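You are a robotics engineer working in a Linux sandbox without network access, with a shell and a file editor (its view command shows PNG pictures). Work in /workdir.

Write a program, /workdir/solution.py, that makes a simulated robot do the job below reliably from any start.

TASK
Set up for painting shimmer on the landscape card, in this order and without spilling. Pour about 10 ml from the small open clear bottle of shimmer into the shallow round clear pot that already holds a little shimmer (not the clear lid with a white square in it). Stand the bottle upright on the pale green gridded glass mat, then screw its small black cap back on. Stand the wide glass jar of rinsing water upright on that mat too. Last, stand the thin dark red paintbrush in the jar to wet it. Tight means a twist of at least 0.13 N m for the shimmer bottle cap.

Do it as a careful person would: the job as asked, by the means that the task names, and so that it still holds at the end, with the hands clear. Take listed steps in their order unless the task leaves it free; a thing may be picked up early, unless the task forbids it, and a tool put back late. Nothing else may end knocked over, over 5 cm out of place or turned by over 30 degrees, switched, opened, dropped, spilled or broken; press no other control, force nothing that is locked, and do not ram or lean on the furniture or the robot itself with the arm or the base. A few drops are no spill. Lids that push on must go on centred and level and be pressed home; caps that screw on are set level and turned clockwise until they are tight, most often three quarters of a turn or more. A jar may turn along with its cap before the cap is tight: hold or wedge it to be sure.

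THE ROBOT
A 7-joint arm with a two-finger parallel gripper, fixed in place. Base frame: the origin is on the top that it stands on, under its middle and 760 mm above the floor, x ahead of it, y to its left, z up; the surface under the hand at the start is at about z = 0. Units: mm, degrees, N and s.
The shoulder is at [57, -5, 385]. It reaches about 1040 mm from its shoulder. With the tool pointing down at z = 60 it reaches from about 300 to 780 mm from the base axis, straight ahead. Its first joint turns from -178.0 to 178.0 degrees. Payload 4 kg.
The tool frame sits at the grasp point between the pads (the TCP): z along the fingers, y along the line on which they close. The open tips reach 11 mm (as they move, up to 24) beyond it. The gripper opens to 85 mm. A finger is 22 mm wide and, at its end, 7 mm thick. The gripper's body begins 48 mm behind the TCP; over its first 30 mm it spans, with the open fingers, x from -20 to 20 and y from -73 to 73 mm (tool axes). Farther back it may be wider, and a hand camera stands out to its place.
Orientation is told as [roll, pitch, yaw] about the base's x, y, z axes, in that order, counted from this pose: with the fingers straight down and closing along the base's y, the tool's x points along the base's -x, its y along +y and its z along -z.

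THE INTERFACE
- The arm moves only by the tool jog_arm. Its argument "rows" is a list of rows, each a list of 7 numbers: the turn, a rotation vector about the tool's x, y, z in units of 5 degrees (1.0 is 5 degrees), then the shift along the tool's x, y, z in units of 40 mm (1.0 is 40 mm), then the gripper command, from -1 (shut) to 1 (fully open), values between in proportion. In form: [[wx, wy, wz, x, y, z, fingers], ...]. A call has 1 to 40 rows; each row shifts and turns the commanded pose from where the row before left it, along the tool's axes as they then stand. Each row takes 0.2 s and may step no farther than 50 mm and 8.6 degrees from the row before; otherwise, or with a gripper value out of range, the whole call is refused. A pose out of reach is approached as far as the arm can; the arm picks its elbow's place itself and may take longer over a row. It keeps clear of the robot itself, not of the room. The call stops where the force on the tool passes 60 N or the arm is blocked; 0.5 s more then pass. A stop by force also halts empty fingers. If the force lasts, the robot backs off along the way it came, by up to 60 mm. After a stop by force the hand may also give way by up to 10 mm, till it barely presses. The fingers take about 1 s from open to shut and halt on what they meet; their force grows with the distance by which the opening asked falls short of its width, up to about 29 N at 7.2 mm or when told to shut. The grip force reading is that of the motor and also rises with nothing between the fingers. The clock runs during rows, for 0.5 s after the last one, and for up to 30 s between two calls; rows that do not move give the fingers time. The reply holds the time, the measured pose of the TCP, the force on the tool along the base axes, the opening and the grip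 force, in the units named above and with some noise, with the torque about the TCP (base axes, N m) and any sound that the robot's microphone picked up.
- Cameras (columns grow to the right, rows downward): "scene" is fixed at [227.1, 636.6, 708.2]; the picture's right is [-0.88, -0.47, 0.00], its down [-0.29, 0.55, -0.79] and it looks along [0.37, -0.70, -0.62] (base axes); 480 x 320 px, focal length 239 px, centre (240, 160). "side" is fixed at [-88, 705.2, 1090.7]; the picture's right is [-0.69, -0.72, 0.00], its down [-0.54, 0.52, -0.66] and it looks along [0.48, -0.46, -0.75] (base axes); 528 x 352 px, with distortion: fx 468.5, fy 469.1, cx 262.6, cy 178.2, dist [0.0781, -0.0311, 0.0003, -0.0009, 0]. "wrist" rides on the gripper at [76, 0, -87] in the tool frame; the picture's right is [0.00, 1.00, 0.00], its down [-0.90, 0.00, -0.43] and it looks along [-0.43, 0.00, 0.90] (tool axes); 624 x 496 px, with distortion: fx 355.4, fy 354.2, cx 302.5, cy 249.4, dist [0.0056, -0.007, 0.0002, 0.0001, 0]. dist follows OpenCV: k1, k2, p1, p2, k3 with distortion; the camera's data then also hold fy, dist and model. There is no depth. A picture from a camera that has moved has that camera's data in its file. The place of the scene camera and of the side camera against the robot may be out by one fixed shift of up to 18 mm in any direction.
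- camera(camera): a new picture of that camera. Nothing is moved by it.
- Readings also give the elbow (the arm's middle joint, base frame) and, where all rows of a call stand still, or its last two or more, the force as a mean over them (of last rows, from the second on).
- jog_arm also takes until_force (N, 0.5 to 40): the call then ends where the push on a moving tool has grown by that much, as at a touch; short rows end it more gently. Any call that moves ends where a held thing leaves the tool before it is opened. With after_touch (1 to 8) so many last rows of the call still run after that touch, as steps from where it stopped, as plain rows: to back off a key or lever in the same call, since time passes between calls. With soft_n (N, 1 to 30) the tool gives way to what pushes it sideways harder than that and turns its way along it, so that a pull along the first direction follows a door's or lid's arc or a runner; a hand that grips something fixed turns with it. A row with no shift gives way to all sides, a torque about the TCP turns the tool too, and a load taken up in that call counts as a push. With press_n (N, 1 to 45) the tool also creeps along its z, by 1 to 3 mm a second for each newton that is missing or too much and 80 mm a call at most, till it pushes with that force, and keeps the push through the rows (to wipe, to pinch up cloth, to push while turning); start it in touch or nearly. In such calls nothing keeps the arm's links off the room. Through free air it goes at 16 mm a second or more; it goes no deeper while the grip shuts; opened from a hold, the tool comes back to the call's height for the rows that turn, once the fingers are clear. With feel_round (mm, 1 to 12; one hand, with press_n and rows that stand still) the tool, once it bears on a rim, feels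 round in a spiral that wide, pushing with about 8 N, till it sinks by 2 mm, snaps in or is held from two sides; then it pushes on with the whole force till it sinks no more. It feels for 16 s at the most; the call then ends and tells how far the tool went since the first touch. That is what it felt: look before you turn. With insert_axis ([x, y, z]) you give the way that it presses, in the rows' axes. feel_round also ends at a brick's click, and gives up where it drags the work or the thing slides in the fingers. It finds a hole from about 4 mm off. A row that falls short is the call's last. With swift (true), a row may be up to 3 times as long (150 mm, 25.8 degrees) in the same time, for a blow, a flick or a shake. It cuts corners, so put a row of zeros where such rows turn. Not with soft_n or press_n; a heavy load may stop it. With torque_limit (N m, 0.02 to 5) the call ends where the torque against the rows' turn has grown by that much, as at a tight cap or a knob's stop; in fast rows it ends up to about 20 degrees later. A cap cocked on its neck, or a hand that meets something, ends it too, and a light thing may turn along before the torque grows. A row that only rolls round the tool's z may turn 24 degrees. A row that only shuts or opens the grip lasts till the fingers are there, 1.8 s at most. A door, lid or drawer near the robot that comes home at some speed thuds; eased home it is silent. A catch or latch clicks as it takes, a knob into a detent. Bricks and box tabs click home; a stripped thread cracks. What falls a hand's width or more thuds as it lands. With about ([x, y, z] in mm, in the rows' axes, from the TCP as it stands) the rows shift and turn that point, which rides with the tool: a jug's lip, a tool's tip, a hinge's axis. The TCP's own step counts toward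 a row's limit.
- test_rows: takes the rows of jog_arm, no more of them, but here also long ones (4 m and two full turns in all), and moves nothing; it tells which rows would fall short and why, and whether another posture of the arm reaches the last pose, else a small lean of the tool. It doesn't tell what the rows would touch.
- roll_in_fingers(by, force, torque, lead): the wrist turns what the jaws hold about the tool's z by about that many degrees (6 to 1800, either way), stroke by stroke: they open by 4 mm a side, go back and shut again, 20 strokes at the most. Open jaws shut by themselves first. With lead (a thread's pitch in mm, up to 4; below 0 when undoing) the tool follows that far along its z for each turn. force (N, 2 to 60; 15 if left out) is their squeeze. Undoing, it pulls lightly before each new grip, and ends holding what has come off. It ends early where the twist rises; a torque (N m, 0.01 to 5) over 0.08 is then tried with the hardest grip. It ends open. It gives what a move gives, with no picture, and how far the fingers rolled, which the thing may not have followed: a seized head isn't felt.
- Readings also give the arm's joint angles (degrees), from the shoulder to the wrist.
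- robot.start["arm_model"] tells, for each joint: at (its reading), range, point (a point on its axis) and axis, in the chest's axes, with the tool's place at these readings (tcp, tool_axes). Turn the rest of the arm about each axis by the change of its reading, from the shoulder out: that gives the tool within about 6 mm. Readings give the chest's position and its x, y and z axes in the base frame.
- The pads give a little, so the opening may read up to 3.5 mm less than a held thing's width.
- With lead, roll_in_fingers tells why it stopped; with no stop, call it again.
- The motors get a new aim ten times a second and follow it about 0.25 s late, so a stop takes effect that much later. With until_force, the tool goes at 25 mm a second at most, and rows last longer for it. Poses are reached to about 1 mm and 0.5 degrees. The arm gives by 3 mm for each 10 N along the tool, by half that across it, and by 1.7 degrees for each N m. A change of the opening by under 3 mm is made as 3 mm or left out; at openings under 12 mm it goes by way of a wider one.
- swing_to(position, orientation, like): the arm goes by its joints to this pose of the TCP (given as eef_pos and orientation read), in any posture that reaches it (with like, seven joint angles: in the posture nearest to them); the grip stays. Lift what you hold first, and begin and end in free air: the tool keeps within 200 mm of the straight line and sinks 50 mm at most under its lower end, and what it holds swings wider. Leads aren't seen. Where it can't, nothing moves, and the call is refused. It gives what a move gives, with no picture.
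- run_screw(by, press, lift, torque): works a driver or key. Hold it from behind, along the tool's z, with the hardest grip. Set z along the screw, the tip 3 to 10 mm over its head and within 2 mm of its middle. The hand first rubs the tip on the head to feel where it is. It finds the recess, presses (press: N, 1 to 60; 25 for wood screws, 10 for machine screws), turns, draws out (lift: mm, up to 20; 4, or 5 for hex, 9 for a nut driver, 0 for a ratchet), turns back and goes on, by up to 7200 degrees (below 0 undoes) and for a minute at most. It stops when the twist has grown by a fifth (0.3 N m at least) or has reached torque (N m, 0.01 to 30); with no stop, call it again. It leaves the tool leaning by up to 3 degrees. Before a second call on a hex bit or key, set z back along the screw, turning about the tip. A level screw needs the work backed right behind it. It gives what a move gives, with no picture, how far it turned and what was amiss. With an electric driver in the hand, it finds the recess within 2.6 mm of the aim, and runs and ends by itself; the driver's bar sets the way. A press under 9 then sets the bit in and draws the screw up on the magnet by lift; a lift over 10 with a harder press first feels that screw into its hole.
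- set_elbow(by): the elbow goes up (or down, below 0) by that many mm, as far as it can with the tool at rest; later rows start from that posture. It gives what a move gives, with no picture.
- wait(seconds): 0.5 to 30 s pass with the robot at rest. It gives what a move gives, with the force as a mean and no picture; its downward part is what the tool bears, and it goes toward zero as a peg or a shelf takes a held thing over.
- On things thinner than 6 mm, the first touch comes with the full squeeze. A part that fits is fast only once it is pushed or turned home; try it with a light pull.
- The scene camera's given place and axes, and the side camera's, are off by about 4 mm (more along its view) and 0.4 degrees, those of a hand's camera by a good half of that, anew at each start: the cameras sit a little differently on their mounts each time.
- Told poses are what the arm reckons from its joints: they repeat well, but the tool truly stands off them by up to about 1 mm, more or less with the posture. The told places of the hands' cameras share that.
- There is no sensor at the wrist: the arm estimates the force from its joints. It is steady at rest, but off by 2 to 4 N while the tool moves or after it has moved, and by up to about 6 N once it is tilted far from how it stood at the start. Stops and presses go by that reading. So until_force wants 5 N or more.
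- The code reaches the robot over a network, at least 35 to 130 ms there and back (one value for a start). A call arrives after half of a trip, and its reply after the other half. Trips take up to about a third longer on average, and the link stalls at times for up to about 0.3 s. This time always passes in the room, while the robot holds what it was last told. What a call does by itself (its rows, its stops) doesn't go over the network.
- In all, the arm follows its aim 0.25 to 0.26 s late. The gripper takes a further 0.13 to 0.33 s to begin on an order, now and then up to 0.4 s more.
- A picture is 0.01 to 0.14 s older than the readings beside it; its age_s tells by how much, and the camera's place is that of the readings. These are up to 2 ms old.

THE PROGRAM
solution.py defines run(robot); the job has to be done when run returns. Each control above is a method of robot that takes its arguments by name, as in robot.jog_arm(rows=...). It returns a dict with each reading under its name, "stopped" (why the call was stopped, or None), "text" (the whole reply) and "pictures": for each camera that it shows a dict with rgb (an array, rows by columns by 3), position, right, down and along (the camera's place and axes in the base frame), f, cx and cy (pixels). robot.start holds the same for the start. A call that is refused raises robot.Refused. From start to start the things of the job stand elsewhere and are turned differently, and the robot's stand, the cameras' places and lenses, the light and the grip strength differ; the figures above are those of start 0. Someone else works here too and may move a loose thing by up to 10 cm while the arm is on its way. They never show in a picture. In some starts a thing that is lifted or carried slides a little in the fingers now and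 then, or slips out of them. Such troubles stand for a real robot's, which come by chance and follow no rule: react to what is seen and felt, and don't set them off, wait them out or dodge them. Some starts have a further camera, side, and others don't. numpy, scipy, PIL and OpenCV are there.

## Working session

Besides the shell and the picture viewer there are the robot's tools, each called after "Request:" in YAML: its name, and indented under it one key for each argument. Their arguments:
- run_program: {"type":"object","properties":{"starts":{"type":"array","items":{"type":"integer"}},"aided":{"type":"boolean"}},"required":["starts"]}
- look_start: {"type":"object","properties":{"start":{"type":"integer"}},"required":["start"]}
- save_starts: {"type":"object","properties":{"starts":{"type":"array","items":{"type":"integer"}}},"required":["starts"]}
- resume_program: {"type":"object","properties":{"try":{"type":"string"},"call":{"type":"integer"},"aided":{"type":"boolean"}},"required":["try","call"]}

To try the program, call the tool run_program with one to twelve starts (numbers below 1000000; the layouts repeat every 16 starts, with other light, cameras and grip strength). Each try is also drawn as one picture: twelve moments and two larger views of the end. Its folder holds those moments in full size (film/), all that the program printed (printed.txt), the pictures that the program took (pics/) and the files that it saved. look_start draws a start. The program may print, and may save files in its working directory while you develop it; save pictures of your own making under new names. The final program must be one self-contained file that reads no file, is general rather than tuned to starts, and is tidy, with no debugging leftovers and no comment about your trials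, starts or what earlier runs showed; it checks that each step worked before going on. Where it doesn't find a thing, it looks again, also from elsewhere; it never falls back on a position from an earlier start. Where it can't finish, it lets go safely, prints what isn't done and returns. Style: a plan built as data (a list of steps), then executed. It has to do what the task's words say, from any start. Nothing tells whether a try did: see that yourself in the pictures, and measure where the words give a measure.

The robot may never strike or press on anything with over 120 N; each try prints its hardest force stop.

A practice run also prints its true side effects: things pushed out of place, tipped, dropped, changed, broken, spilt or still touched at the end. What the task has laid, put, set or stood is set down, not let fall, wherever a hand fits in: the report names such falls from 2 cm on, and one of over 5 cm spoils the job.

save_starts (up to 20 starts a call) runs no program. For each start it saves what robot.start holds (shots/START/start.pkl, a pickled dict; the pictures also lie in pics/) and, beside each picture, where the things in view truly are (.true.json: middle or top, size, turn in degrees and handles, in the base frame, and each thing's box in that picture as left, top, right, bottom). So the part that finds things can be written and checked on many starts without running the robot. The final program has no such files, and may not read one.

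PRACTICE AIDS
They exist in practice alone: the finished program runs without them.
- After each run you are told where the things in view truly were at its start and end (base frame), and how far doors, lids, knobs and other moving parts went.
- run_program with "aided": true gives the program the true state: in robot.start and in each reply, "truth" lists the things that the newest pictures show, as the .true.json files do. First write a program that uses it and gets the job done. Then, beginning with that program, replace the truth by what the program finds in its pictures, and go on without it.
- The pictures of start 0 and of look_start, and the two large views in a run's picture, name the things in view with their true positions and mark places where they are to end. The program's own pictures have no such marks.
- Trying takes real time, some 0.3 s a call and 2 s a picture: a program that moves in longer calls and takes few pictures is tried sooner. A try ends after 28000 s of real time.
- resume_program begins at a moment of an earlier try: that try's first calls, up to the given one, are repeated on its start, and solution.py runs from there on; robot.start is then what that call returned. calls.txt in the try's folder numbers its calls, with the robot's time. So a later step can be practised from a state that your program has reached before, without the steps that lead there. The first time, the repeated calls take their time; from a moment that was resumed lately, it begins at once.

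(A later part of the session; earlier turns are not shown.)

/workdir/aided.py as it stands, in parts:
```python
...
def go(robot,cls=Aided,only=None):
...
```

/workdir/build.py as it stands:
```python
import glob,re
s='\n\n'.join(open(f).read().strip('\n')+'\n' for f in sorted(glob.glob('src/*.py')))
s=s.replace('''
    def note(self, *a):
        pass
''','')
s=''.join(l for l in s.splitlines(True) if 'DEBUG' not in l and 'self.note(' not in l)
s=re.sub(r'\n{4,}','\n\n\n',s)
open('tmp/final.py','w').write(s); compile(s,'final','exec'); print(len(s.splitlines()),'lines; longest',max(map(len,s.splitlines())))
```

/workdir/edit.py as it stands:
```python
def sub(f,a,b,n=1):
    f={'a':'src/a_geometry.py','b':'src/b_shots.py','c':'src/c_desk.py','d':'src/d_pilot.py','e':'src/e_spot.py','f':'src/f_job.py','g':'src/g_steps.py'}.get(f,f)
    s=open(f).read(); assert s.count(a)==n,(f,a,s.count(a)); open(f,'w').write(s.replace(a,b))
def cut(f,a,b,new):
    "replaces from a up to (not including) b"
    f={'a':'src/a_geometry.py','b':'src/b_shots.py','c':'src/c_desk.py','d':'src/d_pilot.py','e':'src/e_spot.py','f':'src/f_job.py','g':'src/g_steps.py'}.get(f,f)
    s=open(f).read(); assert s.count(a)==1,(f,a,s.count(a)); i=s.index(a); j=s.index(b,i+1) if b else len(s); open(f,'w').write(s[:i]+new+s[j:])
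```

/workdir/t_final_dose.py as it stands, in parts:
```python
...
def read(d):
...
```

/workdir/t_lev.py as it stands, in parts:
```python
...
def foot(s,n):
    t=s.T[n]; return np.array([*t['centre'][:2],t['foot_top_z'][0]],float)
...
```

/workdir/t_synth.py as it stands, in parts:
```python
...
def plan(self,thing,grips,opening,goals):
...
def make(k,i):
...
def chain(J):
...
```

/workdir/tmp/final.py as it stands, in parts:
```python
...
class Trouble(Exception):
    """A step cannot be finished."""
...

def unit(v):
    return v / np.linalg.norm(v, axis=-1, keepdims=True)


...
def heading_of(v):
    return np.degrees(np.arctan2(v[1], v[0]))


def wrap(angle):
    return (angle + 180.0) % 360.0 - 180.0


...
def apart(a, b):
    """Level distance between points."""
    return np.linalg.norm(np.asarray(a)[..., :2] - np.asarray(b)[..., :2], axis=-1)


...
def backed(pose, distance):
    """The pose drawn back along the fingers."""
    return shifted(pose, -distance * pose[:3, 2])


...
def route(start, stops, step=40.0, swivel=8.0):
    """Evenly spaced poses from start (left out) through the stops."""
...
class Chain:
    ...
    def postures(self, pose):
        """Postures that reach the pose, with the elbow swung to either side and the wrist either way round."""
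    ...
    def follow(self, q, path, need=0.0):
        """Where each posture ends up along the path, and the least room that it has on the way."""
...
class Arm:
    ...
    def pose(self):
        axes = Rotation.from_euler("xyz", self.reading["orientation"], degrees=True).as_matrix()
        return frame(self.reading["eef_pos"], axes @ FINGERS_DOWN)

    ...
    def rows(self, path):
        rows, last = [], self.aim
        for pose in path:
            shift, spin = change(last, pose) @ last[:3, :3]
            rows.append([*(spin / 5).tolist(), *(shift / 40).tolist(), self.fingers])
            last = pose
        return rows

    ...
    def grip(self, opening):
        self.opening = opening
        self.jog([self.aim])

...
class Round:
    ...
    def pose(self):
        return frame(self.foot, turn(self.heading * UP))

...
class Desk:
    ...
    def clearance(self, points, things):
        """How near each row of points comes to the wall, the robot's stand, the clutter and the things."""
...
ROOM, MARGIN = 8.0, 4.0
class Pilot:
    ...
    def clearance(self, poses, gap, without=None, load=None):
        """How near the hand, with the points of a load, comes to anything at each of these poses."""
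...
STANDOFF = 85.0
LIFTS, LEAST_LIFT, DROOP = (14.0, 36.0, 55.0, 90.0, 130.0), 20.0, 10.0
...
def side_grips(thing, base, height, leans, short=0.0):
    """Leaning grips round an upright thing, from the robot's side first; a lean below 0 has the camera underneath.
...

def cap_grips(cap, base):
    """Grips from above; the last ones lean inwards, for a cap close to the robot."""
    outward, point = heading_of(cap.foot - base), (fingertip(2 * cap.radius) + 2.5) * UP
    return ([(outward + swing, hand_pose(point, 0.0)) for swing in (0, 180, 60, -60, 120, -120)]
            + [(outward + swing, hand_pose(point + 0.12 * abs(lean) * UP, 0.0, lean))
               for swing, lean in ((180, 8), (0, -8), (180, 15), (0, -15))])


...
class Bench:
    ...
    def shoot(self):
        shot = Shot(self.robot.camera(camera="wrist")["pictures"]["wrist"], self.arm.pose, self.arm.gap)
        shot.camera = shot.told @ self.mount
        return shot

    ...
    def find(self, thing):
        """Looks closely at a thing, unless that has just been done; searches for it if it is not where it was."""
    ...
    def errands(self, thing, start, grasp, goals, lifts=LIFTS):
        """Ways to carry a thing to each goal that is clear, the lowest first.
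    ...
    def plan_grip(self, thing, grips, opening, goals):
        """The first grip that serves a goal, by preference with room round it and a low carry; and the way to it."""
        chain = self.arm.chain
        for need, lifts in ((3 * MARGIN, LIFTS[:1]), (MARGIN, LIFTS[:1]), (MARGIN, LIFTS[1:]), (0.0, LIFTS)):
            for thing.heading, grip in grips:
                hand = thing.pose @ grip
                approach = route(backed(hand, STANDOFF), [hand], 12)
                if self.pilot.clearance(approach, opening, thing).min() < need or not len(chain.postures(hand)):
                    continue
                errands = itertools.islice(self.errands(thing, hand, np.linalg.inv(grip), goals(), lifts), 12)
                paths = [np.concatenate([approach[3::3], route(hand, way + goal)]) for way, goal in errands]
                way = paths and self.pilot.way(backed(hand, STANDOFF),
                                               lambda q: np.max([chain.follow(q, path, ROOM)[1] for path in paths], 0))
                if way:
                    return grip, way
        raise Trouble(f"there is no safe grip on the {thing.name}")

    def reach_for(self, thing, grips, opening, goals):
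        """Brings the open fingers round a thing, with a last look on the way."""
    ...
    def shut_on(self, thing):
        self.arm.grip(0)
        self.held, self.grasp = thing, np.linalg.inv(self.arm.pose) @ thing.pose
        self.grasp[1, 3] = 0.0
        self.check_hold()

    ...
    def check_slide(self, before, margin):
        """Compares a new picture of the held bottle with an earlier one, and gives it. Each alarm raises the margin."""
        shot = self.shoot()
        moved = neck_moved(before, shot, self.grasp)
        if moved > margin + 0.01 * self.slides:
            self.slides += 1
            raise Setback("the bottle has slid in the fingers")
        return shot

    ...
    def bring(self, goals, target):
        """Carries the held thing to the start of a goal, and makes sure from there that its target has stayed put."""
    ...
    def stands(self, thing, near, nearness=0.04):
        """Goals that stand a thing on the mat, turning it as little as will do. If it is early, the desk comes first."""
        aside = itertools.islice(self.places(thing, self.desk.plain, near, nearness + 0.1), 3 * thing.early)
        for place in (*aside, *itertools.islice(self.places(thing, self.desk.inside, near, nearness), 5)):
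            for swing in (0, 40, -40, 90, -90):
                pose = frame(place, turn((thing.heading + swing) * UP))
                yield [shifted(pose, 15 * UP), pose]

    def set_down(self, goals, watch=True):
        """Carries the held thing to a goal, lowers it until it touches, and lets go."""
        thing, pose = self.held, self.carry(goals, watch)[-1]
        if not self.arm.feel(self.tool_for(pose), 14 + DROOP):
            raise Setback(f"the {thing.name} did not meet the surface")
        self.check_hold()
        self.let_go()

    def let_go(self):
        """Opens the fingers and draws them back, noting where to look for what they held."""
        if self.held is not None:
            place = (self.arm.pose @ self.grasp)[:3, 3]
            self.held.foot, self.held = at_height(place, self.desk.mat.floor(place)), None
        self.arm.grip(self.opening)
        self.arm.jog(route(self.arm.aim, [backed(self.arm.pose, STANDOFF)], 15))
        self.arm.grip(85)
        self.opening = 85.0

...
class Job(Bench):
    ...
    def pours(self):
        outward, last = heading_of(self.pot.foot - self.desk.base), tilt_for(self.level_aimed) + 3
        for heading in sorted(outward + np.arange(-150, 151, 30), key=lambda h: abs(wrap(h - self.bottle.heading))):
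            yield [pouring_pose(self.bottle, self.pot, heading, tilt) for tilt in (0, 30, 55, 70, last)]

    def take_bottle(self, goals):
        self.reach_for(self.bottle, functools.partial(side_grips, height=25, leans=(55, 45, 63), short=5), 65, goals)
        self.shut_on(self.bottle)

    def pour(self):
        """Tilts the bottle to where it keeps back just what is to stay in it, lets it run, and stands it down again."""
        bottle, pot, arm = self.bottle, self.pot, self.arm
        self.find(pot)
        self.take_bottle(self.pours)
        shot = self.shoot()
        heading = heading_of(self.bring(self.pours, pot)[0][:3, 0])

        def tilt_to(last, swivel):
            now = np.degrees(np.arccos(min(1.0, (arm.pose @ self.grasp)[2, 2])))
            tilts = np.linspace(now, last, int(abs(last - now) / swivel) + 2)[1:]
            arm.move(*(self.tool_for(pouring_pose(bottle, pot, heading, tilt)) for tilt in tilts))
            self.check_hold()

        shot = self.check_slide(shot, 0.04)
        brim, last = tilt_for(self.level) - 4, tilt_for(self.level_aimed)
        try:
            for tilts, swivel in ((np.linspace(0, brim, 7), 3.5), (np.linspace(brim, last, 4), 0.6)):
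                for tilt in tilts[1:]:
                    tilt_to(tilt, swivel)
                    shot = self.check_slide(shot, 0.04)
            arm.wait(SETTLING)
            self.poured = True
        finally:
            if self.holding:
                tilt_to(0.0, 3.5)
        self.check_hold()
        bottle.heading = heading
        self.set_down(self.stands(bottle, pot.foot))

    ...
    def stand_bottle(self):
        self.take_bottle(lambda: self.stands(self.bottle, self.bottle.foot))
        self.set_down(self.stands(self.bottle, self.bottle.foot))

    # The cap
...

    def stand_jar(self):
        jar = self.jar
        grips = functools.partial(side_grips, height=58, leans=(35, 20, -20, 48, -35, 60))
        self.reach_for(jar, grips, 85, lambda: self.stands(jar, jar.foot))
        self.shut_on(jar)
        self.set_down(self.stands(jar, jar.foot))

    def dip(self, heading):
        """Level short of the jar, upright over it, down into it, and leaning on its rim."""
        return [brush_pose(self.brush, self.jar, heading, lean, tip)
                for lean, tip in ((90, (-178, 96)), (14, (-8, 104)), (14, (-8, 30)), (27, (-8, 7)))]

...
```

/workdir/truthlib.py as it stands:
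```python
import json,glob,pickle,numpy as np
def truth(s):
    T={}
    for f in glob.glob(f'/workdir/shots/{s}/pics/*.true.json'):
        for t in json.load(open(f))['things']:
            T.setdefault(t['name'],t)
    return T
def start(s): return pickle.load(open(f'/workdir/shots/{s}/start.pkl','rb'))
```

```bash
cd /workdir; pkill -f t_synth; grep -h FAIL tmp/s0.txt | tail -n +4; cat > t_synth2.py <<'E'
from t_synth import *
import collections
def why(J,grips,opening=65,nmax=6):
    t=J.bottle; chain=J.arm.chain; C=collections.Counter(); cl=[]
    for t.heading,grip in grips:
        hand=t.pose@grip; ap=route(backed(hand,STANDOFF),[hand],12); c=J.pilot.clearance(ap,opening,t).min(); ok=len(chain.postures(hand))>0
        cl.append((round(float(c),1),ok,round(float(wrap(t.heading-heading_of(t.foot-J.desk.base)))),round(float(np.degrees(np.arccos(-grip[2,2]))))))
        if c<0 or not ok: C['tight' if c<0 else 'reach']+=1; continue
        C['free']+=1
        if C['free']%4!=1 or C['tried']>=nmax: continue
        C['tried']+=1; grasp=np.linalg.inv(grip)
        goals=[[p@grip for p in g] for g in J.pours()]
        roomy=[g for g in goals if J.pilot.clearance(route(g[0],g),37,t).min()>=MARGIN]
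        alone=[round(float(chain.follow(chain.postures(g[0]),route(g[0],g[1:]),-90)[1].max())) if len(chain.postures(g[0])) else None for g in roomy]
        er=list(itertools.islice(J.errands(t,hand,grasp,J.pours(),LIFTS),12))
        q=chain.postures(backed(hand,STANDOFF))
        rooms=[round(float(chain.follow(q,np.concatenate([ap[3::3],route(hand,w+g)]),-90)[1].max())) for w,g in er] if len(q) else None
        print('  grip',cl[-1],'roomy',len(roomy),'alone',alone,'errands',rooms)
    print('  ',dict(C),sorted(cl,reverse=True)[:4])
if __name__=='__main__':
  for a in sys.argv[1:]:
    k,i=map(int,a.split(',')); J=make(k,i); b=J.desk.base
    print(k,i,'base dist: bottle',apart(J.bottle.foot,b).round(),round(heading_of(J.bottle.foot-b)),'pot',apart(J.pot.foot,b).round(),round(heading_of(J.pot.foot-b)),'jar',J.jar.rel)
    why(J,side_grips(J.bottle,b,25,(55,45,63),5),nmax=4)
E
export OMP_NUM_THREADS=1 OPENBLAS_NUM_THREADS=1; (python t_synth2.py 4,0 1,6 12,8 > tmp/p1.txt 2>&1 & python t_synth2.py 10,1 9,4 0,6 > tmp/p2.txt 2>&1; wait); cat tmp/p1.txt tmp/p2.txt
```

```text
4 0 base dist: bottle 445.0 19 pot 492.0 80 jar [-54, 283]
  grip (18.0, True, -20, 55) roomy 11 alone [0, -7, None, -4, None, -11, 24, None, 19, None, 19] errands [-10, -4, -90, -4, -90, -11, -11, -90, -10, -90, -7, -90]
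  grip (26.0, True, 30, 55) roomy 11 alone [-4, -7, -11, 0, 24, None, 19, None, 19, None, None] errands [-10, -3, -6, -8, -90, -90, -10, -14, 2, -90, -7, -90]
  grip (28.7, True, 40, 55) roomy 11 alone [-4, -11, -7, 24, 0, 19, None, 19, None, None, None] errands [-10, -2, -6, -10, -90, -90, -13, -16, 6, -4, -90, -9]
  grip (32.4, True, 50, 55) roomy 11 alone [-11, -4, 24, -7, 19, 0, 19, None, None, None, None] errands [-10, -2, 5, -1, -90, -90, -15, -3, -11, 5, 4, -90]
   {'tight': 20, 'free': 55, 'tried': 4} [(40.0, True, 80, 63), (40.0, True, 80, 55), (40.0, True, 80, 45), (40.0, True, 70, 63)]
1 6 base dist: bottle 738.0 68 pot 428.0 55 jar [-76, 353]
   {'tight': 75} [(-2.0, True, 70, 63), (-2.0, True, 70, 55), (-2.0, True, 70, 45), (-2.0, True, 60, 63)]
12 8 base dist: bottle 737.0 61 pot 585.0 64 jar [-84, 335]
   {'tight': 66, 'reach': 9} [(14.5, False, 120, 63), (14.5, False, 120, 55), (14.5, False, 120, 45), (10.0, False, 110, 63)]
10 1 base dist: bottle 803.0 48 pot 237.0 38 jar [-56, 358]
  grip (10.0, True, 0, 55) roomy 4 alone [-13, 0, -10, -10] errands [-8, -12, -19, -8, -18, -12, -18, -7, -17, -12, -18, -6]
  grip (22.3, True, 20, 55) roomy 4 alone [-13, 0, -10, -10] errands [-6, -17, -19, -6, -17, -19, -19, -6, -17, -19, -19, -6]
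  grip (14.5, True, 10, 45) roomy 4 alone [-13, 1, -9, -9] errands [-8, -9, -20, -4, -9, -12, -20, 1, -9, -16, -20, 1]
  grip (10.0, True, 0, 63) roomy 6 alone [-13, -2, -10, -10, -27, -27] errands [-10, -14, -37, -20, -8, -14, -14, -37, -37, -20, -8, -13]
   {'free': 27, 'tried': 4, 'tight': 29, 'reach': 19} [(40.0, True, 60, 55), (40.0, True, 60, 45), (40.0, True, 50, 55), (40.0, True, 50, 45)]
9 4 base dist: bottle 793.0 37 pot 241.0 40 jar [-56, 258]
  grip (7.8, True, 0, 55) roomy 4 alone [-11, 1, -8, -8] errands [-11, -20, -10, -11, -11, -16, -7, -11, -16, -16, -4, -11]
  grip (6.9, True, 20, 55) roomy 4 alone [-11, 1, -8, -8] errands [-15, -17, -4, -16, -18, -17, -6, -12, -18, -17, -7, -12]
  grip (31.9, True, -10, 45) roomy 4 alone [-12, 3, -8, -8] errands [-8, -19, -10, -8, -12, -19, -10, -8, -12, -20, -10, -8]
  grip (32.6, True, -20, 45) roomy 4 alone [-12, -8, 3, -8] errands [-8, -19, -8, -15, -12, -18, -8, -12, -12, -20, -8, -12]
   {'free': 33, 'tried': 4, 'tight': 22, 'reach': 20} [(32.6, True, -20, 45), (31.9, True, -10, 45), (31.9, True, -30, 45), (26.3, True, -40, 45)]
0 6 base dist: bottle 631.0 11 pot 171.0 34 jar [-65, 307]
  grip (15.9, True, 0, 55) roomy 0 alone [] errands []
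  grip (10.6, True, 20, 55) roomy 0 alone [] errands []
  grip (18.0, True, -10, 45) roomy 0 alone [] errands []
  grip (25.1, True, -20, 45) roomy 0 alone [] errands []
   {'free': 49, 'tried': 4, 'tight': 18, 'reach': 8} [(37.2, True, 80, 45), (35.9, True, -40, 45), (35.7, True, 90, 45), (35.7, True, -70, 45)]
```

```bash
cd /workdir && python - <<'E'
from edit import *
sub('a','''def unit(v):''','''class Cramped(Trouble):
    """There is no safe way to take a thing from where it is to where it is to go."""


def unit(v):''')
sub('f','raise Trouble(f"there is no safe grip on the {thing.name}")','raise Cramped(f"there is no safe grip on the {thing.name}")')
sub('f','''def cap_grips(cap, base):''','''def pouring_grips(bottle, base):
    return side_grips(bottle, base, 25, (55, 45, 63), short=5)


def bottle_grips(bottle, base):
    """Grips for just carrying the bottle; the last ones are steep, for a bottle that is hemmed in."""
    return pouring_grips(bottle, base) + side_grips(bottle, base, 40, (30, 12))


def jar_grips(jar, base):
    return side_grips(jar, base, 58, (35, 20, -20, 48, -35, 60))


def cap_grips(cap, base):''')
cut('g','''    def take_bottle(self, goals):''','''        shot = self.shoot()
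        heading = heading_of(self.bring(self.pours''','''    def pour(self):
        """Tilts the bottle to where it keeps back just what is to stay in it, lets it run, and stands it down again.

        If it cannot be taken straight to the pot from where it stands, it is first moved nearer.
        """
        bottle, pot, arm = self.bottle, self.pot, self.arm
        self.find(pot)
        try:
            self.reach_for(bottle, pouring_grips, 65, self.pours)
        except Cramped:
            return self.stand(bottle, bottle_grips, 65, pot)
        self.shut_on(bottle)
''')
sub('g','''        self.take_bottle(lambda: self.stands(self.bottle, self.bottle.foot))
        self.set_down(self.stands(self.bottle, self.bottle.foot))
''','''        self.stand(self.bottle, bottle_grips, 65, self.bottle)
''')
cut('g','''    def stand_jar(self):''','''    def dip(self''','''    def stand_jar(self):
        self.stand(self.jar, jar_grips, 85, self.jar)

''')
sub('f','''    def let_go(self):''','''    def stand(self, thing, grips, opening, landmark):
        """Takes a thing up and stands it in a free spot, by preference near a landmark."""
        self.reach_for(thing, grips, opening, lambda: self.stands(thing, landmark.foot))
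        self.shut_on(thing)
        self.set_down(self.stands(thing, landmark.foot))

    def let_go(self):''')
E
cat > t_synth3.py <<'E'
from t_synth import *
for a in sys.argv[1:]:
    k,i=map(int,a.split(',')); J=make(k,i); b=J.bottle; b.early=True; t0=time.time(); out=[]
    for rnd in range(2):
        r=plan(J,b,bottle_grips(b,J.desk.base),65,lambda:J.stands(b,J.pot.foot))
        if not r: out.append('move FAIL'); break
        b.foot=(r[3][0][1][-2]@np.linalg.inv(r[2]))[:3,3]
        out.append(f'move {r[:2]} lean {np.degrees(np.arccos(-r[2][2,2])):.0f} to {b.foot.round()}')
        r=plan(J,b,pouring_grips(b,J.desk.base),65,J.pours); out.append(f'pour {r and r[:2]}')
        if r: break
    print(k,i,*out,round(time.time()-t0),'s',flush=True)
E
export OMP_NUM_THREADS=1 OPENBLAS_NUM_THREADS=1; (timeout 550 python t_synth3.py 4,0 > tmp/p1.txt 2>&1 & timeout 550 python t_synth3.py 1,6 12,8 > tmp/p2.txt 2>&1; wait); cat tmp/p1.txt tmp/p2.txt; grep -n "functools" src/*.py
```

```text
4 0 move (0, 10) lean 55 to [218. 537.   5.] pour (0, 18) 54 s
1 6 move (0, 77) lean 30 to [559. 186.   0.] pour (0, 6) 15 s
12 8 move (0, 76) lean 30 to [255. 466.   5.] pour (0, 6) 9 s
src/0_head.py:2:import functools
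src/a_geometry.py:128:@functools.lru_cache(maxsize=None)
```

```bash
cd /workdir && cat > tmp/force.py <<'E'
import sys
sys.path.insert(0,'/workdir')
import dev
from aided import *
def run(robot):
    real=dev.pouring_grips; calls=[0]
    def pg(b,base):
        calls[0]+=1
        return [] if calls[0]==1 else real(b,base)
    lean=(30,12)[int(robot.start['joint angles'][0]*10)%2]
    dev.pouring_grips=pg; dev.bottle_grips=lambda b,base: side_grips(b,base,40,(lean,42-lean))
    print('lean',lean); go(robot,only=2)
E
cp tmp/force.py solution.py
```

```text
(no output)
```

Request:
run_program:
  starts: [7,9,13,3,12]
  aided: true

```text
start 7: the program ran to its end; ended at 347 s after 270 calls; force stops 0; side effects: none; picture: runs/066_start7/film.png
truly, at the start (base frame, mm): shimmer bottle middle [298.0, 684.0, 37.0], turned 168.0 degrees; clear shimmer pot middle [520.0, 266.0, 15.0], turned -47.0 degrees; glass craft mat middle [383.0, 390.0, 3.0], turned 0.0 degrees; rinsing jar middle [293.0, 769.0, 37.0], turned -80.0 degrees; fine red paintbrush middle [310.0, 337.0, 7.0], turned -83.0 degrees; ochre pastel lid middle [123.0, 451.0, 12.0], turned 86.0 degrees; ochre pastel pan middle [123.0, 451.0, 7.0], turned 86.0 degrees; landscape card middle [438.0, 398.0, 7.0], turned -46.0 degrees; peach pastel lid middle [117.0, 542.0, 12.0], turned 103.0 degrees; empty cellophane sleeve middle [51.0, 342.0, 1.0], its own corners [[26.0, 269.0, 0.0], [108.0, 289.0, 1.0], [76.0, 415.0, 2.0], [-6.0, 395.0, 2.0]], 100% lying open; peach pastel pan middle [117.0, 542.0, 7.0], turned 103.0 degrees
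truly, at the end (base frame, mm): shimmer bottle middle [345.0, 467.0, 42.0], turned -121.0 degrees; clear shimmer pot middle [520.0, 266.0, 15.0], turned -47.0 degrees; glass craft mat middle [383.0, 390.0, 3.0], turned 0.0 degrees; rinsing jar middle [293.0, 769.0, 37.0], turned -80.0 degrees; fine red paintbrush middle [310.0, 337.0, 7.0], turned -83.0 degrees; landscape card middle [438.0, 398.0, 7.0], turned -46.0 degrees; white mixing cup middle [415.0, 625.0, 20.0], turned 0.0 degrees; ochre pastel lid middle [123.0, 451.0, 12.0], turned 86.0 degrees; ochre pastel pan middle [123.0, 451.0, 7.0], turned 86.0 degrees; peach pastel lid middle [117.0, 542.0, 12.0], turned 103.0 degrees; peach pastel pan middle [117.0, 542.0, 7.0], turned 103.0 degrees; cloud stencil pack middle [624.0, 372.0, 4.0], turned 9.0 degrees; red rubber stamp strip middle [644.0, 377.0, 2.0], turned -9.0 degrees; clear pot lid middle [633.0, 535.0, 5.0], turned -134.0 degrees; small glaze swatch middle [636.0, 534.0, 3.0], turned 28.0 degrees; blue paintbrush middle [130.0, 623.0, 9.0], turned 0.0 degrees
lean 12
survey #32 46s; Setback: the bottle has slid in the fingers.; pour #270 356s

start 9: the program ran to its end; ended at 370 s after 292 calls; force stops 0; side effects: none; picture: runs/066_start9/film.png
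truly, at the start (base frame, mm): shimmer bottle middle [342.0, 511.0, 37.0], turned 94.0 degrees; clear shimmer pot middle [520.0, 210.0, 15.0], turned -48.0 degrees; glass craft mat middle [383.0, 290.0, 3.0], turned 0.0 degrees; rinsing jar middle [337.0, 646.0, 37.0], turned 95.0 degrees; fine red paintbrush middle [295.0, 243.0, 7.0], turned 47.0 degrees; sealed leaf stamp pack middle [160.0, 708.0, 390.0], turned 0.0 degrees; peach pastel lid middle [117.0, 442.0, 12.0], turned 103.0 degrees; blue paintbrush middle [130.0, 523.0, 9.0], turned 0.0 degrees; peach pastel pan middle [117.0, 442.0, 7.0], turned 103.0 degrees; yellow paintbrush middle [130.0, 560.0, 8.0], turned 0.0 degrees; white brush tray middle [130.0, 545.0, 7.0], turned 0.0 degrees; brush pot middle [190.0, 665.0, 48.0], turned 0.0 degrees; ochre pastel lid middle [123.0, 351.0, 12.0], turned 86.0 degrees; ochre pastel pan middle [123.0, 351.0, 7.0], turned 86.0 degrees; white mixing cup middle [415.0, 525.0, 20.0], turned 0.0 degrees; black ink pad lid middle [-50.0, 535.0, 14.0], turned 3.0 degrees
truly, at the end (base frame, mm): shimmer bottle middle [431.0, 178.0, 42.0], turned -180.0 degrees; clear shimmer pot middle [520.0, 210.0, 15.0], turned -48.0 degrees; glass craft mat middle [383.0, 290.0, 3.0], turned 0.0 degrees; rinsing jar middle [337.0, 646.0, 37.0], turned 95.0 degrees; fine red paintbrush middle [295.0, 243.0, 7.0], turned 47.0 degrees; shimmer bottle cap middle [500.0, 30.0, 7.0], turned 0.0 degrees; red rubber stamp strip middle [644.0, 277.0, 2.0], turned -9.0 degrees; cloud stencil pack middle [624.0, 272.0, 4.0], turned 9.0 degrees; landscape card middle [438.0, 298.0, 7.0], turned -46.0 degrees; navy card middle [820.0, 190.0, 0.0], turned 86.0 degrees; clear pot lid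 middle [633.0, 435.0, 5.0], turned -134.0 degrees; small glaze swatch middle [636.0, 434.0, 3.0], turned 28.0 degrees
lean 12
survey #34 41s; Setback: the bottle has slid in the fingers.; pour #292 370s

start 13: the program ran to its end; ended at 317 s after 222 calls; force stops 0; side effects: none; picture: runs/066_start13/film.png
truly, at the start (base frame, mm): shimmer bottle middle [351.0, 575.0, 37.0], turned 0.0 degrees; clear shimmer pot middle [511.0, 258.0, 15.0], turned -168.0 degrees; glass craft mat middle [383.0, 340.0, 3.0], turned 0.0 degrees; rinsing jar middle [297.0, 700.0, 37.0], turned -174.0 degrees; fine red paintbrush middle [486.0, 172.0, 7.0], turned -176.0 degrees; shimmer bottle cap middle [500.0, 80.0, 7.0], turned 0.0 degrees; red rubber stamp strip middle [644.0, 327.0, 2.0], turned -9.0 degrees; cloud stencil pack middle [624.0, 322.0, 4.0], turned 9.0 degrees; landscape card middle [438.0, 348.0, 7.0], turned -46.0 degrees; navy card middle [820.0, 240.0, 0.0], turned 86.0 degrees
truly, at the end (base frame, mm): shimmer bottle middle [394.0, 256.0, 42.0], turned -55.0 degrees; clear shimmer pot middle [511.0, 258.0, 15.0], turned -168.0 degrees; glass craft mat middle [383.0, 340.0, 3.0], turned 0.0 degrees; rinsing jar middle [297.0, 700.0, 37.0], turned -174.0 degrees; fine red paintbrush middle [486.0, 172.0, 7.0], turned -176.0 degrees; landscape card middle [438.0, 348.0, 7.0], turned -46.0 degrees; shimmer bottle cap middle [500.0, 80.0, 7.0], turned 0.0 degrees; cloud stencil pack middle [624.0, 322.0, 4.0], turned 9.0 degrees; red rubber stamp strip middle [644.0, 327.0, 2.0], turned -9.0 degrees; ochre pastel lid middle [123.0, 401.0, 12.0], turned 86.0 degrees; ochre pastel pan middle [123.0, 401.0, 7.0], turned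 86.0 degrees; empty cellophane sleeve middle [51.0, 292.0, 1.0], its own corners [[26.0, 219.0, 0.0], [108.0, 239.0, 1.0], [76.0, 365.0, 2.0], [-6.0, 345.0, 2.0]], 100% lying open; white mixing cup middle [415.0, 575.0, 20.0], turned 0.0 degrees; clear pot lid middle [633.0, 485.0, 5.0], turned -134.0 degrees; small glaze swatch middle [636.0, 484.0, 3.0], turned 28.0 degrees; peach pastel lid middle [117.0, 492.0, 12.0], turned 103.0 degrees
lean 30
survey #34 48s; pour #222 282s

start 3: the program ran to its end; ended at 315 s after 264 calls; force stops 0; side effects: none; picture: runs/066_start3/film.png
truly, at the start (base frame, mm): shimmer bottle middle [489.0, 568.0, 37.0], turned 20.0 degrees; clear shimmer pot middle [508.0, 458.0, 15.0], turned 103.0 degrees; glass craft mat middle [383.0, 340.0, 3.0], turned 0.0 degrees; rinsing jar middle [306.0, 740.0, 37.0], turned 71.0 degrees; fine red paintbrush middle [292.0, 410.0, 7.0], turned -85.0 degrees; sealed leaf stamp pack middle [160.0, 758.0, 390.0], turned 0.0 degrees; ochre pastel lid middle [123.0, 401.0, 12.0], turned 86.0 degrees; peach pastel lid middle [117.0, 492.0, 12.0], turned 103.0 degrees; ochre pastel pan middle [123.0, 401.0, 7.0], turned 86.0 degrees; peach pastel pan middle [117.0, 492.0, 7.0], turned 103.0 degrees; blue paintbrush middle [130.0, 573.0, 9.0], turned 0.0 degrees; white brush tray middle [130.0, 595.0, 7.0], turned 0.0 degrees; yellow paintbrush middle [130.0, 610.0, 8.0], turned 0.0 degrees; empty cellophane sleeve middle [51.0, 292.0, 1.0], its own corners [[26.0, 219.0, 0.0], [108.0, 239.0, 1.0], [76.0, 365.0, 2.0], [-6.0, 345.0, 2.0]], 100% lying open
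truly, at the end (base frame, mm): shimmer bottle middle [421.0, 472.0, 42.0], turned 79.0 degrees; clear shimmer pot middle [508.0, 458.0, 15.0], turned 103.0 degrees; glass craft mat middle [383.0, 340.0, 3.0], turned 0.0 degrees; rinsing jar middle [306.0, 740.0, 37.0], turned 71.0 degrees; fine red paintbrush middle [292.0, 410.0, 7.0], turned -85.0 degrees; landscape card middle [438.0, 348.0, 7.0], turned -46.0 degrees; cloud stencil pack middle [624.0, 322.0, 4.0], turned 9.0 degrees; red rubber stamp strip middle [644.0, 327.0, 2.0], turned -9.0 degrees; white mixing cup middle [415.0, 575.0, 20.0], turned 0.0 degrees; clear pot lid middle [633.0, 485.0, 5.0], turned -134.0 degrees; small glaze swatch middle [636.0, 484.0, 3.0], turned 28.0 degrees; shimmer bottle cap middle [500.0, 80.0, 7.0], turned 0.0 degrees; ochre pastel lid middle [123.0, 401.0, 12.0], turned 86.0 degrees; ochre pastel pan middle [123.0, 401.0, 7.0], turned 86.0 degrees; peach pastel lid middle [117.0, 492.0, 12.0], turned 103.0 degrees; peach pastel pan middle [117.0, 492.0, 7.0], turned 103.0 degrees
lean 12
survey #34 40s; pour #264 328s

start 12: the program ran to its end; ended at 337 s after 267 calls; force stops 0; side effects: none; picture: runs/066_start12/film.png
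truly, at the start (base frame, mm): shimmer bottle middle [429.0, 623.0, 37.0], turned 34.0 degrees; clear shimmer pot middle [466.0, 473.0, 15.0], turned 53.0 degrees; glass craft mat middle [333.0, 390.0, 3.0], turned 0.0 degrees; rinsing jar middle [261.0, 733.0, 37.0], turned 116.0 degrees; fine red paintbrush middle [384.0, 230.0, 7.0], turned 10.0 degrees; landscape card middle [388.0, 398.0, 7.0], turned -46.0 degrees; white mixing cup middle [365.0, 625.0, 20.0], turned 0.0 degrees; cloud stencil pack middle [574.0, 372.0, 4.0], turned 9.0 degrees; ochre pastel lid middle [73.0, 451.0, 12.0], turned 86.0 degrees; red rubber stamp strip middle [594.0, 377.0, 2.0], turned -9.0 degrees; ochre pastel pan middle [73.0, 451.0, 7.0], turned 86.0 degrees; clear pot lid middle [583.0, 535.0, 5.0], turned -134.0 degrees; small glaze swatch middle [586.0, 534.0, 3.0], turned 28.0 degrees; shimmer bottle cap middle [450.0, 130.0, 7.0], turned 0.0 degrees; peach pastel lid middle [67.0, 542.0, 12.0], turned 103.0 degrees
truly, at the end (base frame, mm): shimmer bottle middle [355.0, 515.0, 42.0], turned -26.0 degrees; clear shimmer pot middle [466.0, 473.0, 15.0], turned 53.0 degrees; glass craft mat middle [333.0, 390.0, 3.0], turned 0.0 degrees; rinsing jar middle [261.0, 733.0, 37.0], turned 116.0 degrees; fine red paintbrush middle [384.0, 230.0, 7.0], turned 10.0 degrees; landscape card middle [388.0, 398.0, 7.0], turned -46.0 degrees; white mixing cup middle [365.0, 625.0, 20.0], turned 0.0 degrees; ochre pastel lid middle [73.0, 451.0, 12.0], turned 86.0 degrees; ochre pastel pan middle [73.0, 451.0, 7.0], turned 86.0 degrees; peach pastel lid middle [67.0, 542.0, 12.0], turned 103.0 degrees; clear pot lid middle [583.0, 535.0, 5.0], turned -134.0 degrees; cloud stencil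 pack middle [574.0, 372.0, 4.0], turned 9.0 degrees; peach pastel pan middle [67.0, 542.0, 7.0], turned 103.0 degrees; small glaze swatch middle [586.0, 534.0, 3.0], turned 28.0 degrees; with love foam sticker middle [370.0, 745.0, 1.0], turned 3.0 degrees; blue paintbrush middle [80.0, 623.0, 9.0], turned 0.0 degrees
lean 30
survey #32 42s; Setback: the bottle has slid in the fingers.; Setback: the bottle has slid in the fingers.; pour #267 347s
```

```bash
cd /workdir && python build.py && cp tmp/final.py solution.py && python - <<'E'
import glob,re
for f in sorted(glob.glob('runs/066_start*/log.txt')):
    L=open(f).read().split('\n'); out=[]; held=''; necks=[]
    for l in L:
        if 'HELD shimmer' in l: held=re.sub(r'\s+',' ',l.split('bottle')[1])
        if 'NOTE neck' in l: necks.append(float(l.split()[3]))
        if l.startswith('Setback'): out.append(f'ALARM {necks[-1]}{held}'); necks.pop()
        if 'NOTE level' in l: out.append((f'(max neck {max(necks)})' if necks else '')+' ml '+l.split()[4]); necks=[]
    print(f[5:-8],*out,sep=' | ')
E
```

```text
1801 lines; longest 126
066_start12 |  ml 0.0 | ALARM 0.122487545 [-0.5 -0.6 0.3] 0 0.0 | (max neck 0.05543217) ml 0.06 | ALARM 0.097420305 [-0. -0.5 -1.2] 3 0.1 | (max neck 0.036960036) ml 8.4 | (max neck 0.053944677) ml 13.9
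066_start13 |  ml 0.0 | (max neck -0.09582576) ml 0.11 | (max neck -0.16952893) ml 8.41 | (max neck -0.16323006) ml 9.15
066_start3 |  ml 0.0 | (max neck 0.039604396) ml 0.01 | (max neck -0.14442822) ml 7.26 | (max neck -0.16206789) ml 10.12
066_start7 |  ml 0.0 | ALARM 0.11007337 [-0.4 -0.1 0. ] 0 0.1 | (max neck -0.010512531) ml 0.19 | (max neck -0.09607822) ml 7.0 | (max neck -0.058109462) ml 11.71
066_start9 |  ml 0.0 | (max neck -0.0064454377) ml -0.12 | (max neck -0.073975) ml 7.49 | ALARM 0.09271312 [-2. -0.2 -1.5] 0 0.0 |  ml 7.34 | (max neck -0.08893037) ml 10.27
```

```bash
cd /workdir && for s in 12 7; do echo == $s; python - <<E
import re
L=open('runs/066_start$s/log.txt').read().split('\n'); held=''; rows=[]
for l in L:
    if 'HELD shimmer' in l: held=re.sub(r'\s+',' ',l.split('bottle')[1])
    if 'NOTE neck' in l: rows.append('%s m%s n%.2f'%(held,l.split()[2],float(l.split()[3])))
    if 'NOTE level' in l or 'NOTE tilt' in l or l.startswith('Setb'): rows.append(l)
print(*rows[-16:],sep='\n')
E
done; python - <<'E'
import glob,re,numpy as np
# neck score against the true displacement, for the pours (margin 0.04) and the carries (0.08) of recent logs
for m in ('0.04','0.08'):
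    still=[];slid=[]
    for f in sorted(glob.glob('/workdir/runs/05[68]_start*/log.txt')+glob.glob('/workdir/runs/06[26]_start*/log.txt')):
        first=None; prev=None; cur=None
        for l in open(f):
            if 'HELD shimmer' in l:
                v=np.array(l.split('[')[1].split(']')[0].split(),float); t=l.split(']')[1].split(); prev,cur=cur,np.r_[v,float(t[0])-float(t[1])]
                if first is None: first=cur
            if 'reach_for' in l: first=prev=cur=None
            if 'NOTE neck' in l and l.split()[2]==m and cur is not None:
                ref=prev if m=='0.04' else first
                if ref is None: continue
                d=np.linalg.norm((cur-ref)[:3]); (slid if d>2.5 or abs((cur-ref)[3])>1.6 else still).append((round(float(l.split()[3]),3),round(float(d),1),round(float((cur-ref)[3]),1),f.split('/')[3][:15]))
    print(m,len(still),'still top',sorted(still)[-7:]); print('  slid',sorted(slid))
E
```

```text
== 12
 [-0.8 0. -0.7] 58 53.9 m0.04 n0.05
 [-1.3 0.5 -0.3] 71 67.0 m0.04 n-0.23
 [-0.9 0.5 -0.1] 84 80.6 m0.04 n-0.23
 [-1.2 0.2 -0.8] 86 82.2 m0.04 n-0.16
 [-1.1 -0. -1.5] 88 83.8 m0.04 n-0.32
 [-1. -0. -0.3] 89 85.3 m0.04 n-0.20
  NOTE tilt 85.55 85.3
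 [-1.1 0. -0.4] 4 0.2 m0.08 n-0.42
 [-0.4 0.3 -0.3] 4 0.2 m0.08 n-0.26
 [-1.4 0.2 -0.4] 4 0.2 m0.08 n-0.25
 [-1.6 0. -0.4] 4 0.2 m0.08 n-0.23
 [-1.2 -0.2 -0.4] 4 0.2 m0.08 n-0.22
 [-0.7 -0.1 -0.4] 4 0.2 m0.08 n-0.25
 [-0.8 0.4 -0.4] 4 0.2 m0.08 n-0.21
 [-1.2 0.6 -0.2] 4 0.2 m0.08 n-0.14
  NOTE level 20.01 poured 13.9
== 7
 [0.1 0. 0.6] 84 84.2 m0.04 n-0.35
 [ 0.4 0.2 -0.4] 87 86.6 m0.04 n-0.31
  NOTE tilt 86.7 86.6
 [ 0.2 0.1 -0. ] 0 0.2 m0.08 n-0.32
 [ 0.2 0.4 -0.3] 0 0.2 m0.08 n-0.24
 [ 0.6 -0.1 0.5] 0 0.2 m0.08 n-0.14
 [-0.4 0.5 0.8] 0 0.2 m0.08 n-0.14
 [ 0.1 -0.1 0.3] 0 0.2 m0.08 n-0.14
 [-0.1 -0.5 0.4] 0 0.3 m0.08 n-0.10
 [ 0.4 -0.4 0.7] 0 0.2 m0.08 n-0.15
 [-0. 0.3 0.1] 0 0.3 m0.08 n-0.11
 [ 0.6 -0. 0.6] 0 0.3 m0.08 n-0.10
 [-0.1 -0.3 0.8] 0 0.3 m0.08 n-0.14
 [ 0.5 -0.1 0.9] 0 0.4 m0.08 n-0.10
 [0.1 0.1 0.3] 0 0.3 m0.08 n-0.09
  NOTE level 21.94 poured 11.71
0.04 348 still top [(-0.06, 1.2, 1.5, '058_start300051'), (-0.053, 0.0, 0.0, '058_start300034'), (-0.041, 0.6, -0.1, '058_start80010'), (-0.028, 1.1, 0.7, '058_start80010'), (-0.024, 0.9, -0.1, '062_start400051'), (-0.002, 0.0, 0.0, '062_start400051'), (0.02, 0.0, 0.0, '066_start12')]
  slid [(-0.151, 0.7, 1.8, '062_start400085'), (0.054, 0.6, 3.4, '066_start12')]
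0.08 733 still top [(0.021, 1.4, -0.2, '058_start80010'), (0.037, 1.0, -0.1, '066_start12'), (0.04, 0.8, -0.1, '066_start3'), (0.055, 0.4, -0.1, '066_start12'), (0.093, 1.7, 0.0, '066_start9'), (0.11, 0.1, -0.1, '066_start7'), (0.122, 0.7, 0.0, '066_start12')]
  slid [(-0.419, 1.1, 3.8, '066_start12'), (-0.414, 2.0, 2.8, '062_start400085'), (-0.339, 2.5, 2.9, '062_start400085'), (-0.338, 2.1, 2.8, '062_start400085'), (-0.327, 1.9, 2.8, '062_start400085'), (-0.309, 1.8, 2.8, '062_start400085'), (-0.281, 1.5, 2.9, '062_start400085'), (-0.277, 1.8, 2.9, '062_start400085'), (-0.262, 0.9, 3.8, '066_start12'), (-0.25, 0.7, 3.8, '066_start12'), (-0.248, 1.4, 3.8, '066_start12'), (-0.237, 0.5, 1.9, '058_start300051'), (-0.229, 1.5, 3.8, '066_start12'), (-0.228, 1.1, 1.9, '058_start300051'), (-0.224, 1.1, 3.8, '066_start12'), (-0.222, 1.0, 1.9, '058_start300051'), (-0.215, 2.2, 2.9, '062_start400085'), (-0.209, 1.2, 3.8, '066_start12'), (-0.199, 0.6, 1.9, '058_start300051'), (-0.196, 0.7, 1.9, '058_start300051'), (-0.164, 0.6, 2.9, '066_start12'), (-0.15, 0.6, 1.9, '058_start300051'), (-0.141, 0.9, 2.9, '066_start12'), (-0.14, 1.6, 3.8, '066_start12'), (-0.129, 0.5, 2.9, '066_start12'), (-0.119, 0.3, 2.9, '066_start12'), (-0.116, 0.9, 2.9, '066_start12'), (-0.083, 0.7, 2.9, '066_start12'), (-0.082, 1.2, 1.8, '058_start300051'), (-0.06, 0.6, 1.9, '058_start300051'), (-0.048, 2.8, -0.3, '058_start80010'), (-0.01, 3.5, 1.0, '066_start9'), (-0.006, 3.9, 1.0, '066_start9'), (-0.004, 6.7, -0.1, '058_start200170'), (-0.002, 1.3, 2.6, '066_start12'), (0.001, 0.7, 2.9, '066_start12'), (0.011, 0.5, 2.9, '066_start12'), (0.012, 0.5, 2.6, '066_start12'), (0.022, 7.3, 0.0, '058_start200170'), (0.026, 7.0, -0.1, '058_start200170'), (0.031, 7.2, -0.1, '058_start200170'), (0.035, 7.0, -0.1, '058_start200170'),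 (0.043, 6.8, 0.0, '058_start200170'), (0.05, 6.7, 0.0, '058_start200170'), (0.053, 6.8, 0.0, '058_start200170'), (0.056, 6.9, 0.0, '058_start200170'), (0.097, 1.2, 2.9, '066_start12'), (0.107, 3.9, 0.6, '058_start300068'), (0.262, 3.8, -0.2, '058_start300085'), (0.271, 5.6, 0.8, '058_start200170'), (0.293, 6.4, 1.9, '062_start400051'), (0.341, 17.1, 5.0, '062_start400051')]
```

```bash
cd /workdir && grep -n "margin\|alarms" src/*.py | head -40
```

```text
src/c_desk.py:37:    def shell(self, margin=0.0):
src/c_desk.py:39:        ring, heights = along(np.arange(0, 360, 15.0)), np.linspace(0, self.height + margin, 15)
src/c_desk.py:40:        return np.concatenate([(self.radius_at(z) + margin) * ring + z * UP for z in heights])
src/c_desk.py:61:    def shell(self, margin=0.0):
src/c_desk.py:62:        line = np.linspace(-1, 1, 19)[:, None] * [self.length / 2 + margin, 0, 0]
src/c_desk.py:63:        return np.concatenate([line + [0, side * (self.radius + margin), 0] for side in (-1, 1)])
src/f_job.py:269:    def check_slide(self, before, margin):
src/f_job.py:270:        """Compares a new picture of the held bottle with an earlier one, and gives it. Each alarm raises the margin."""
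src/f_job.py:273:        self.note("neck", margin, moved)
src/f_job.py:274:        if moved > margin + 0.01 * self.slides:
```

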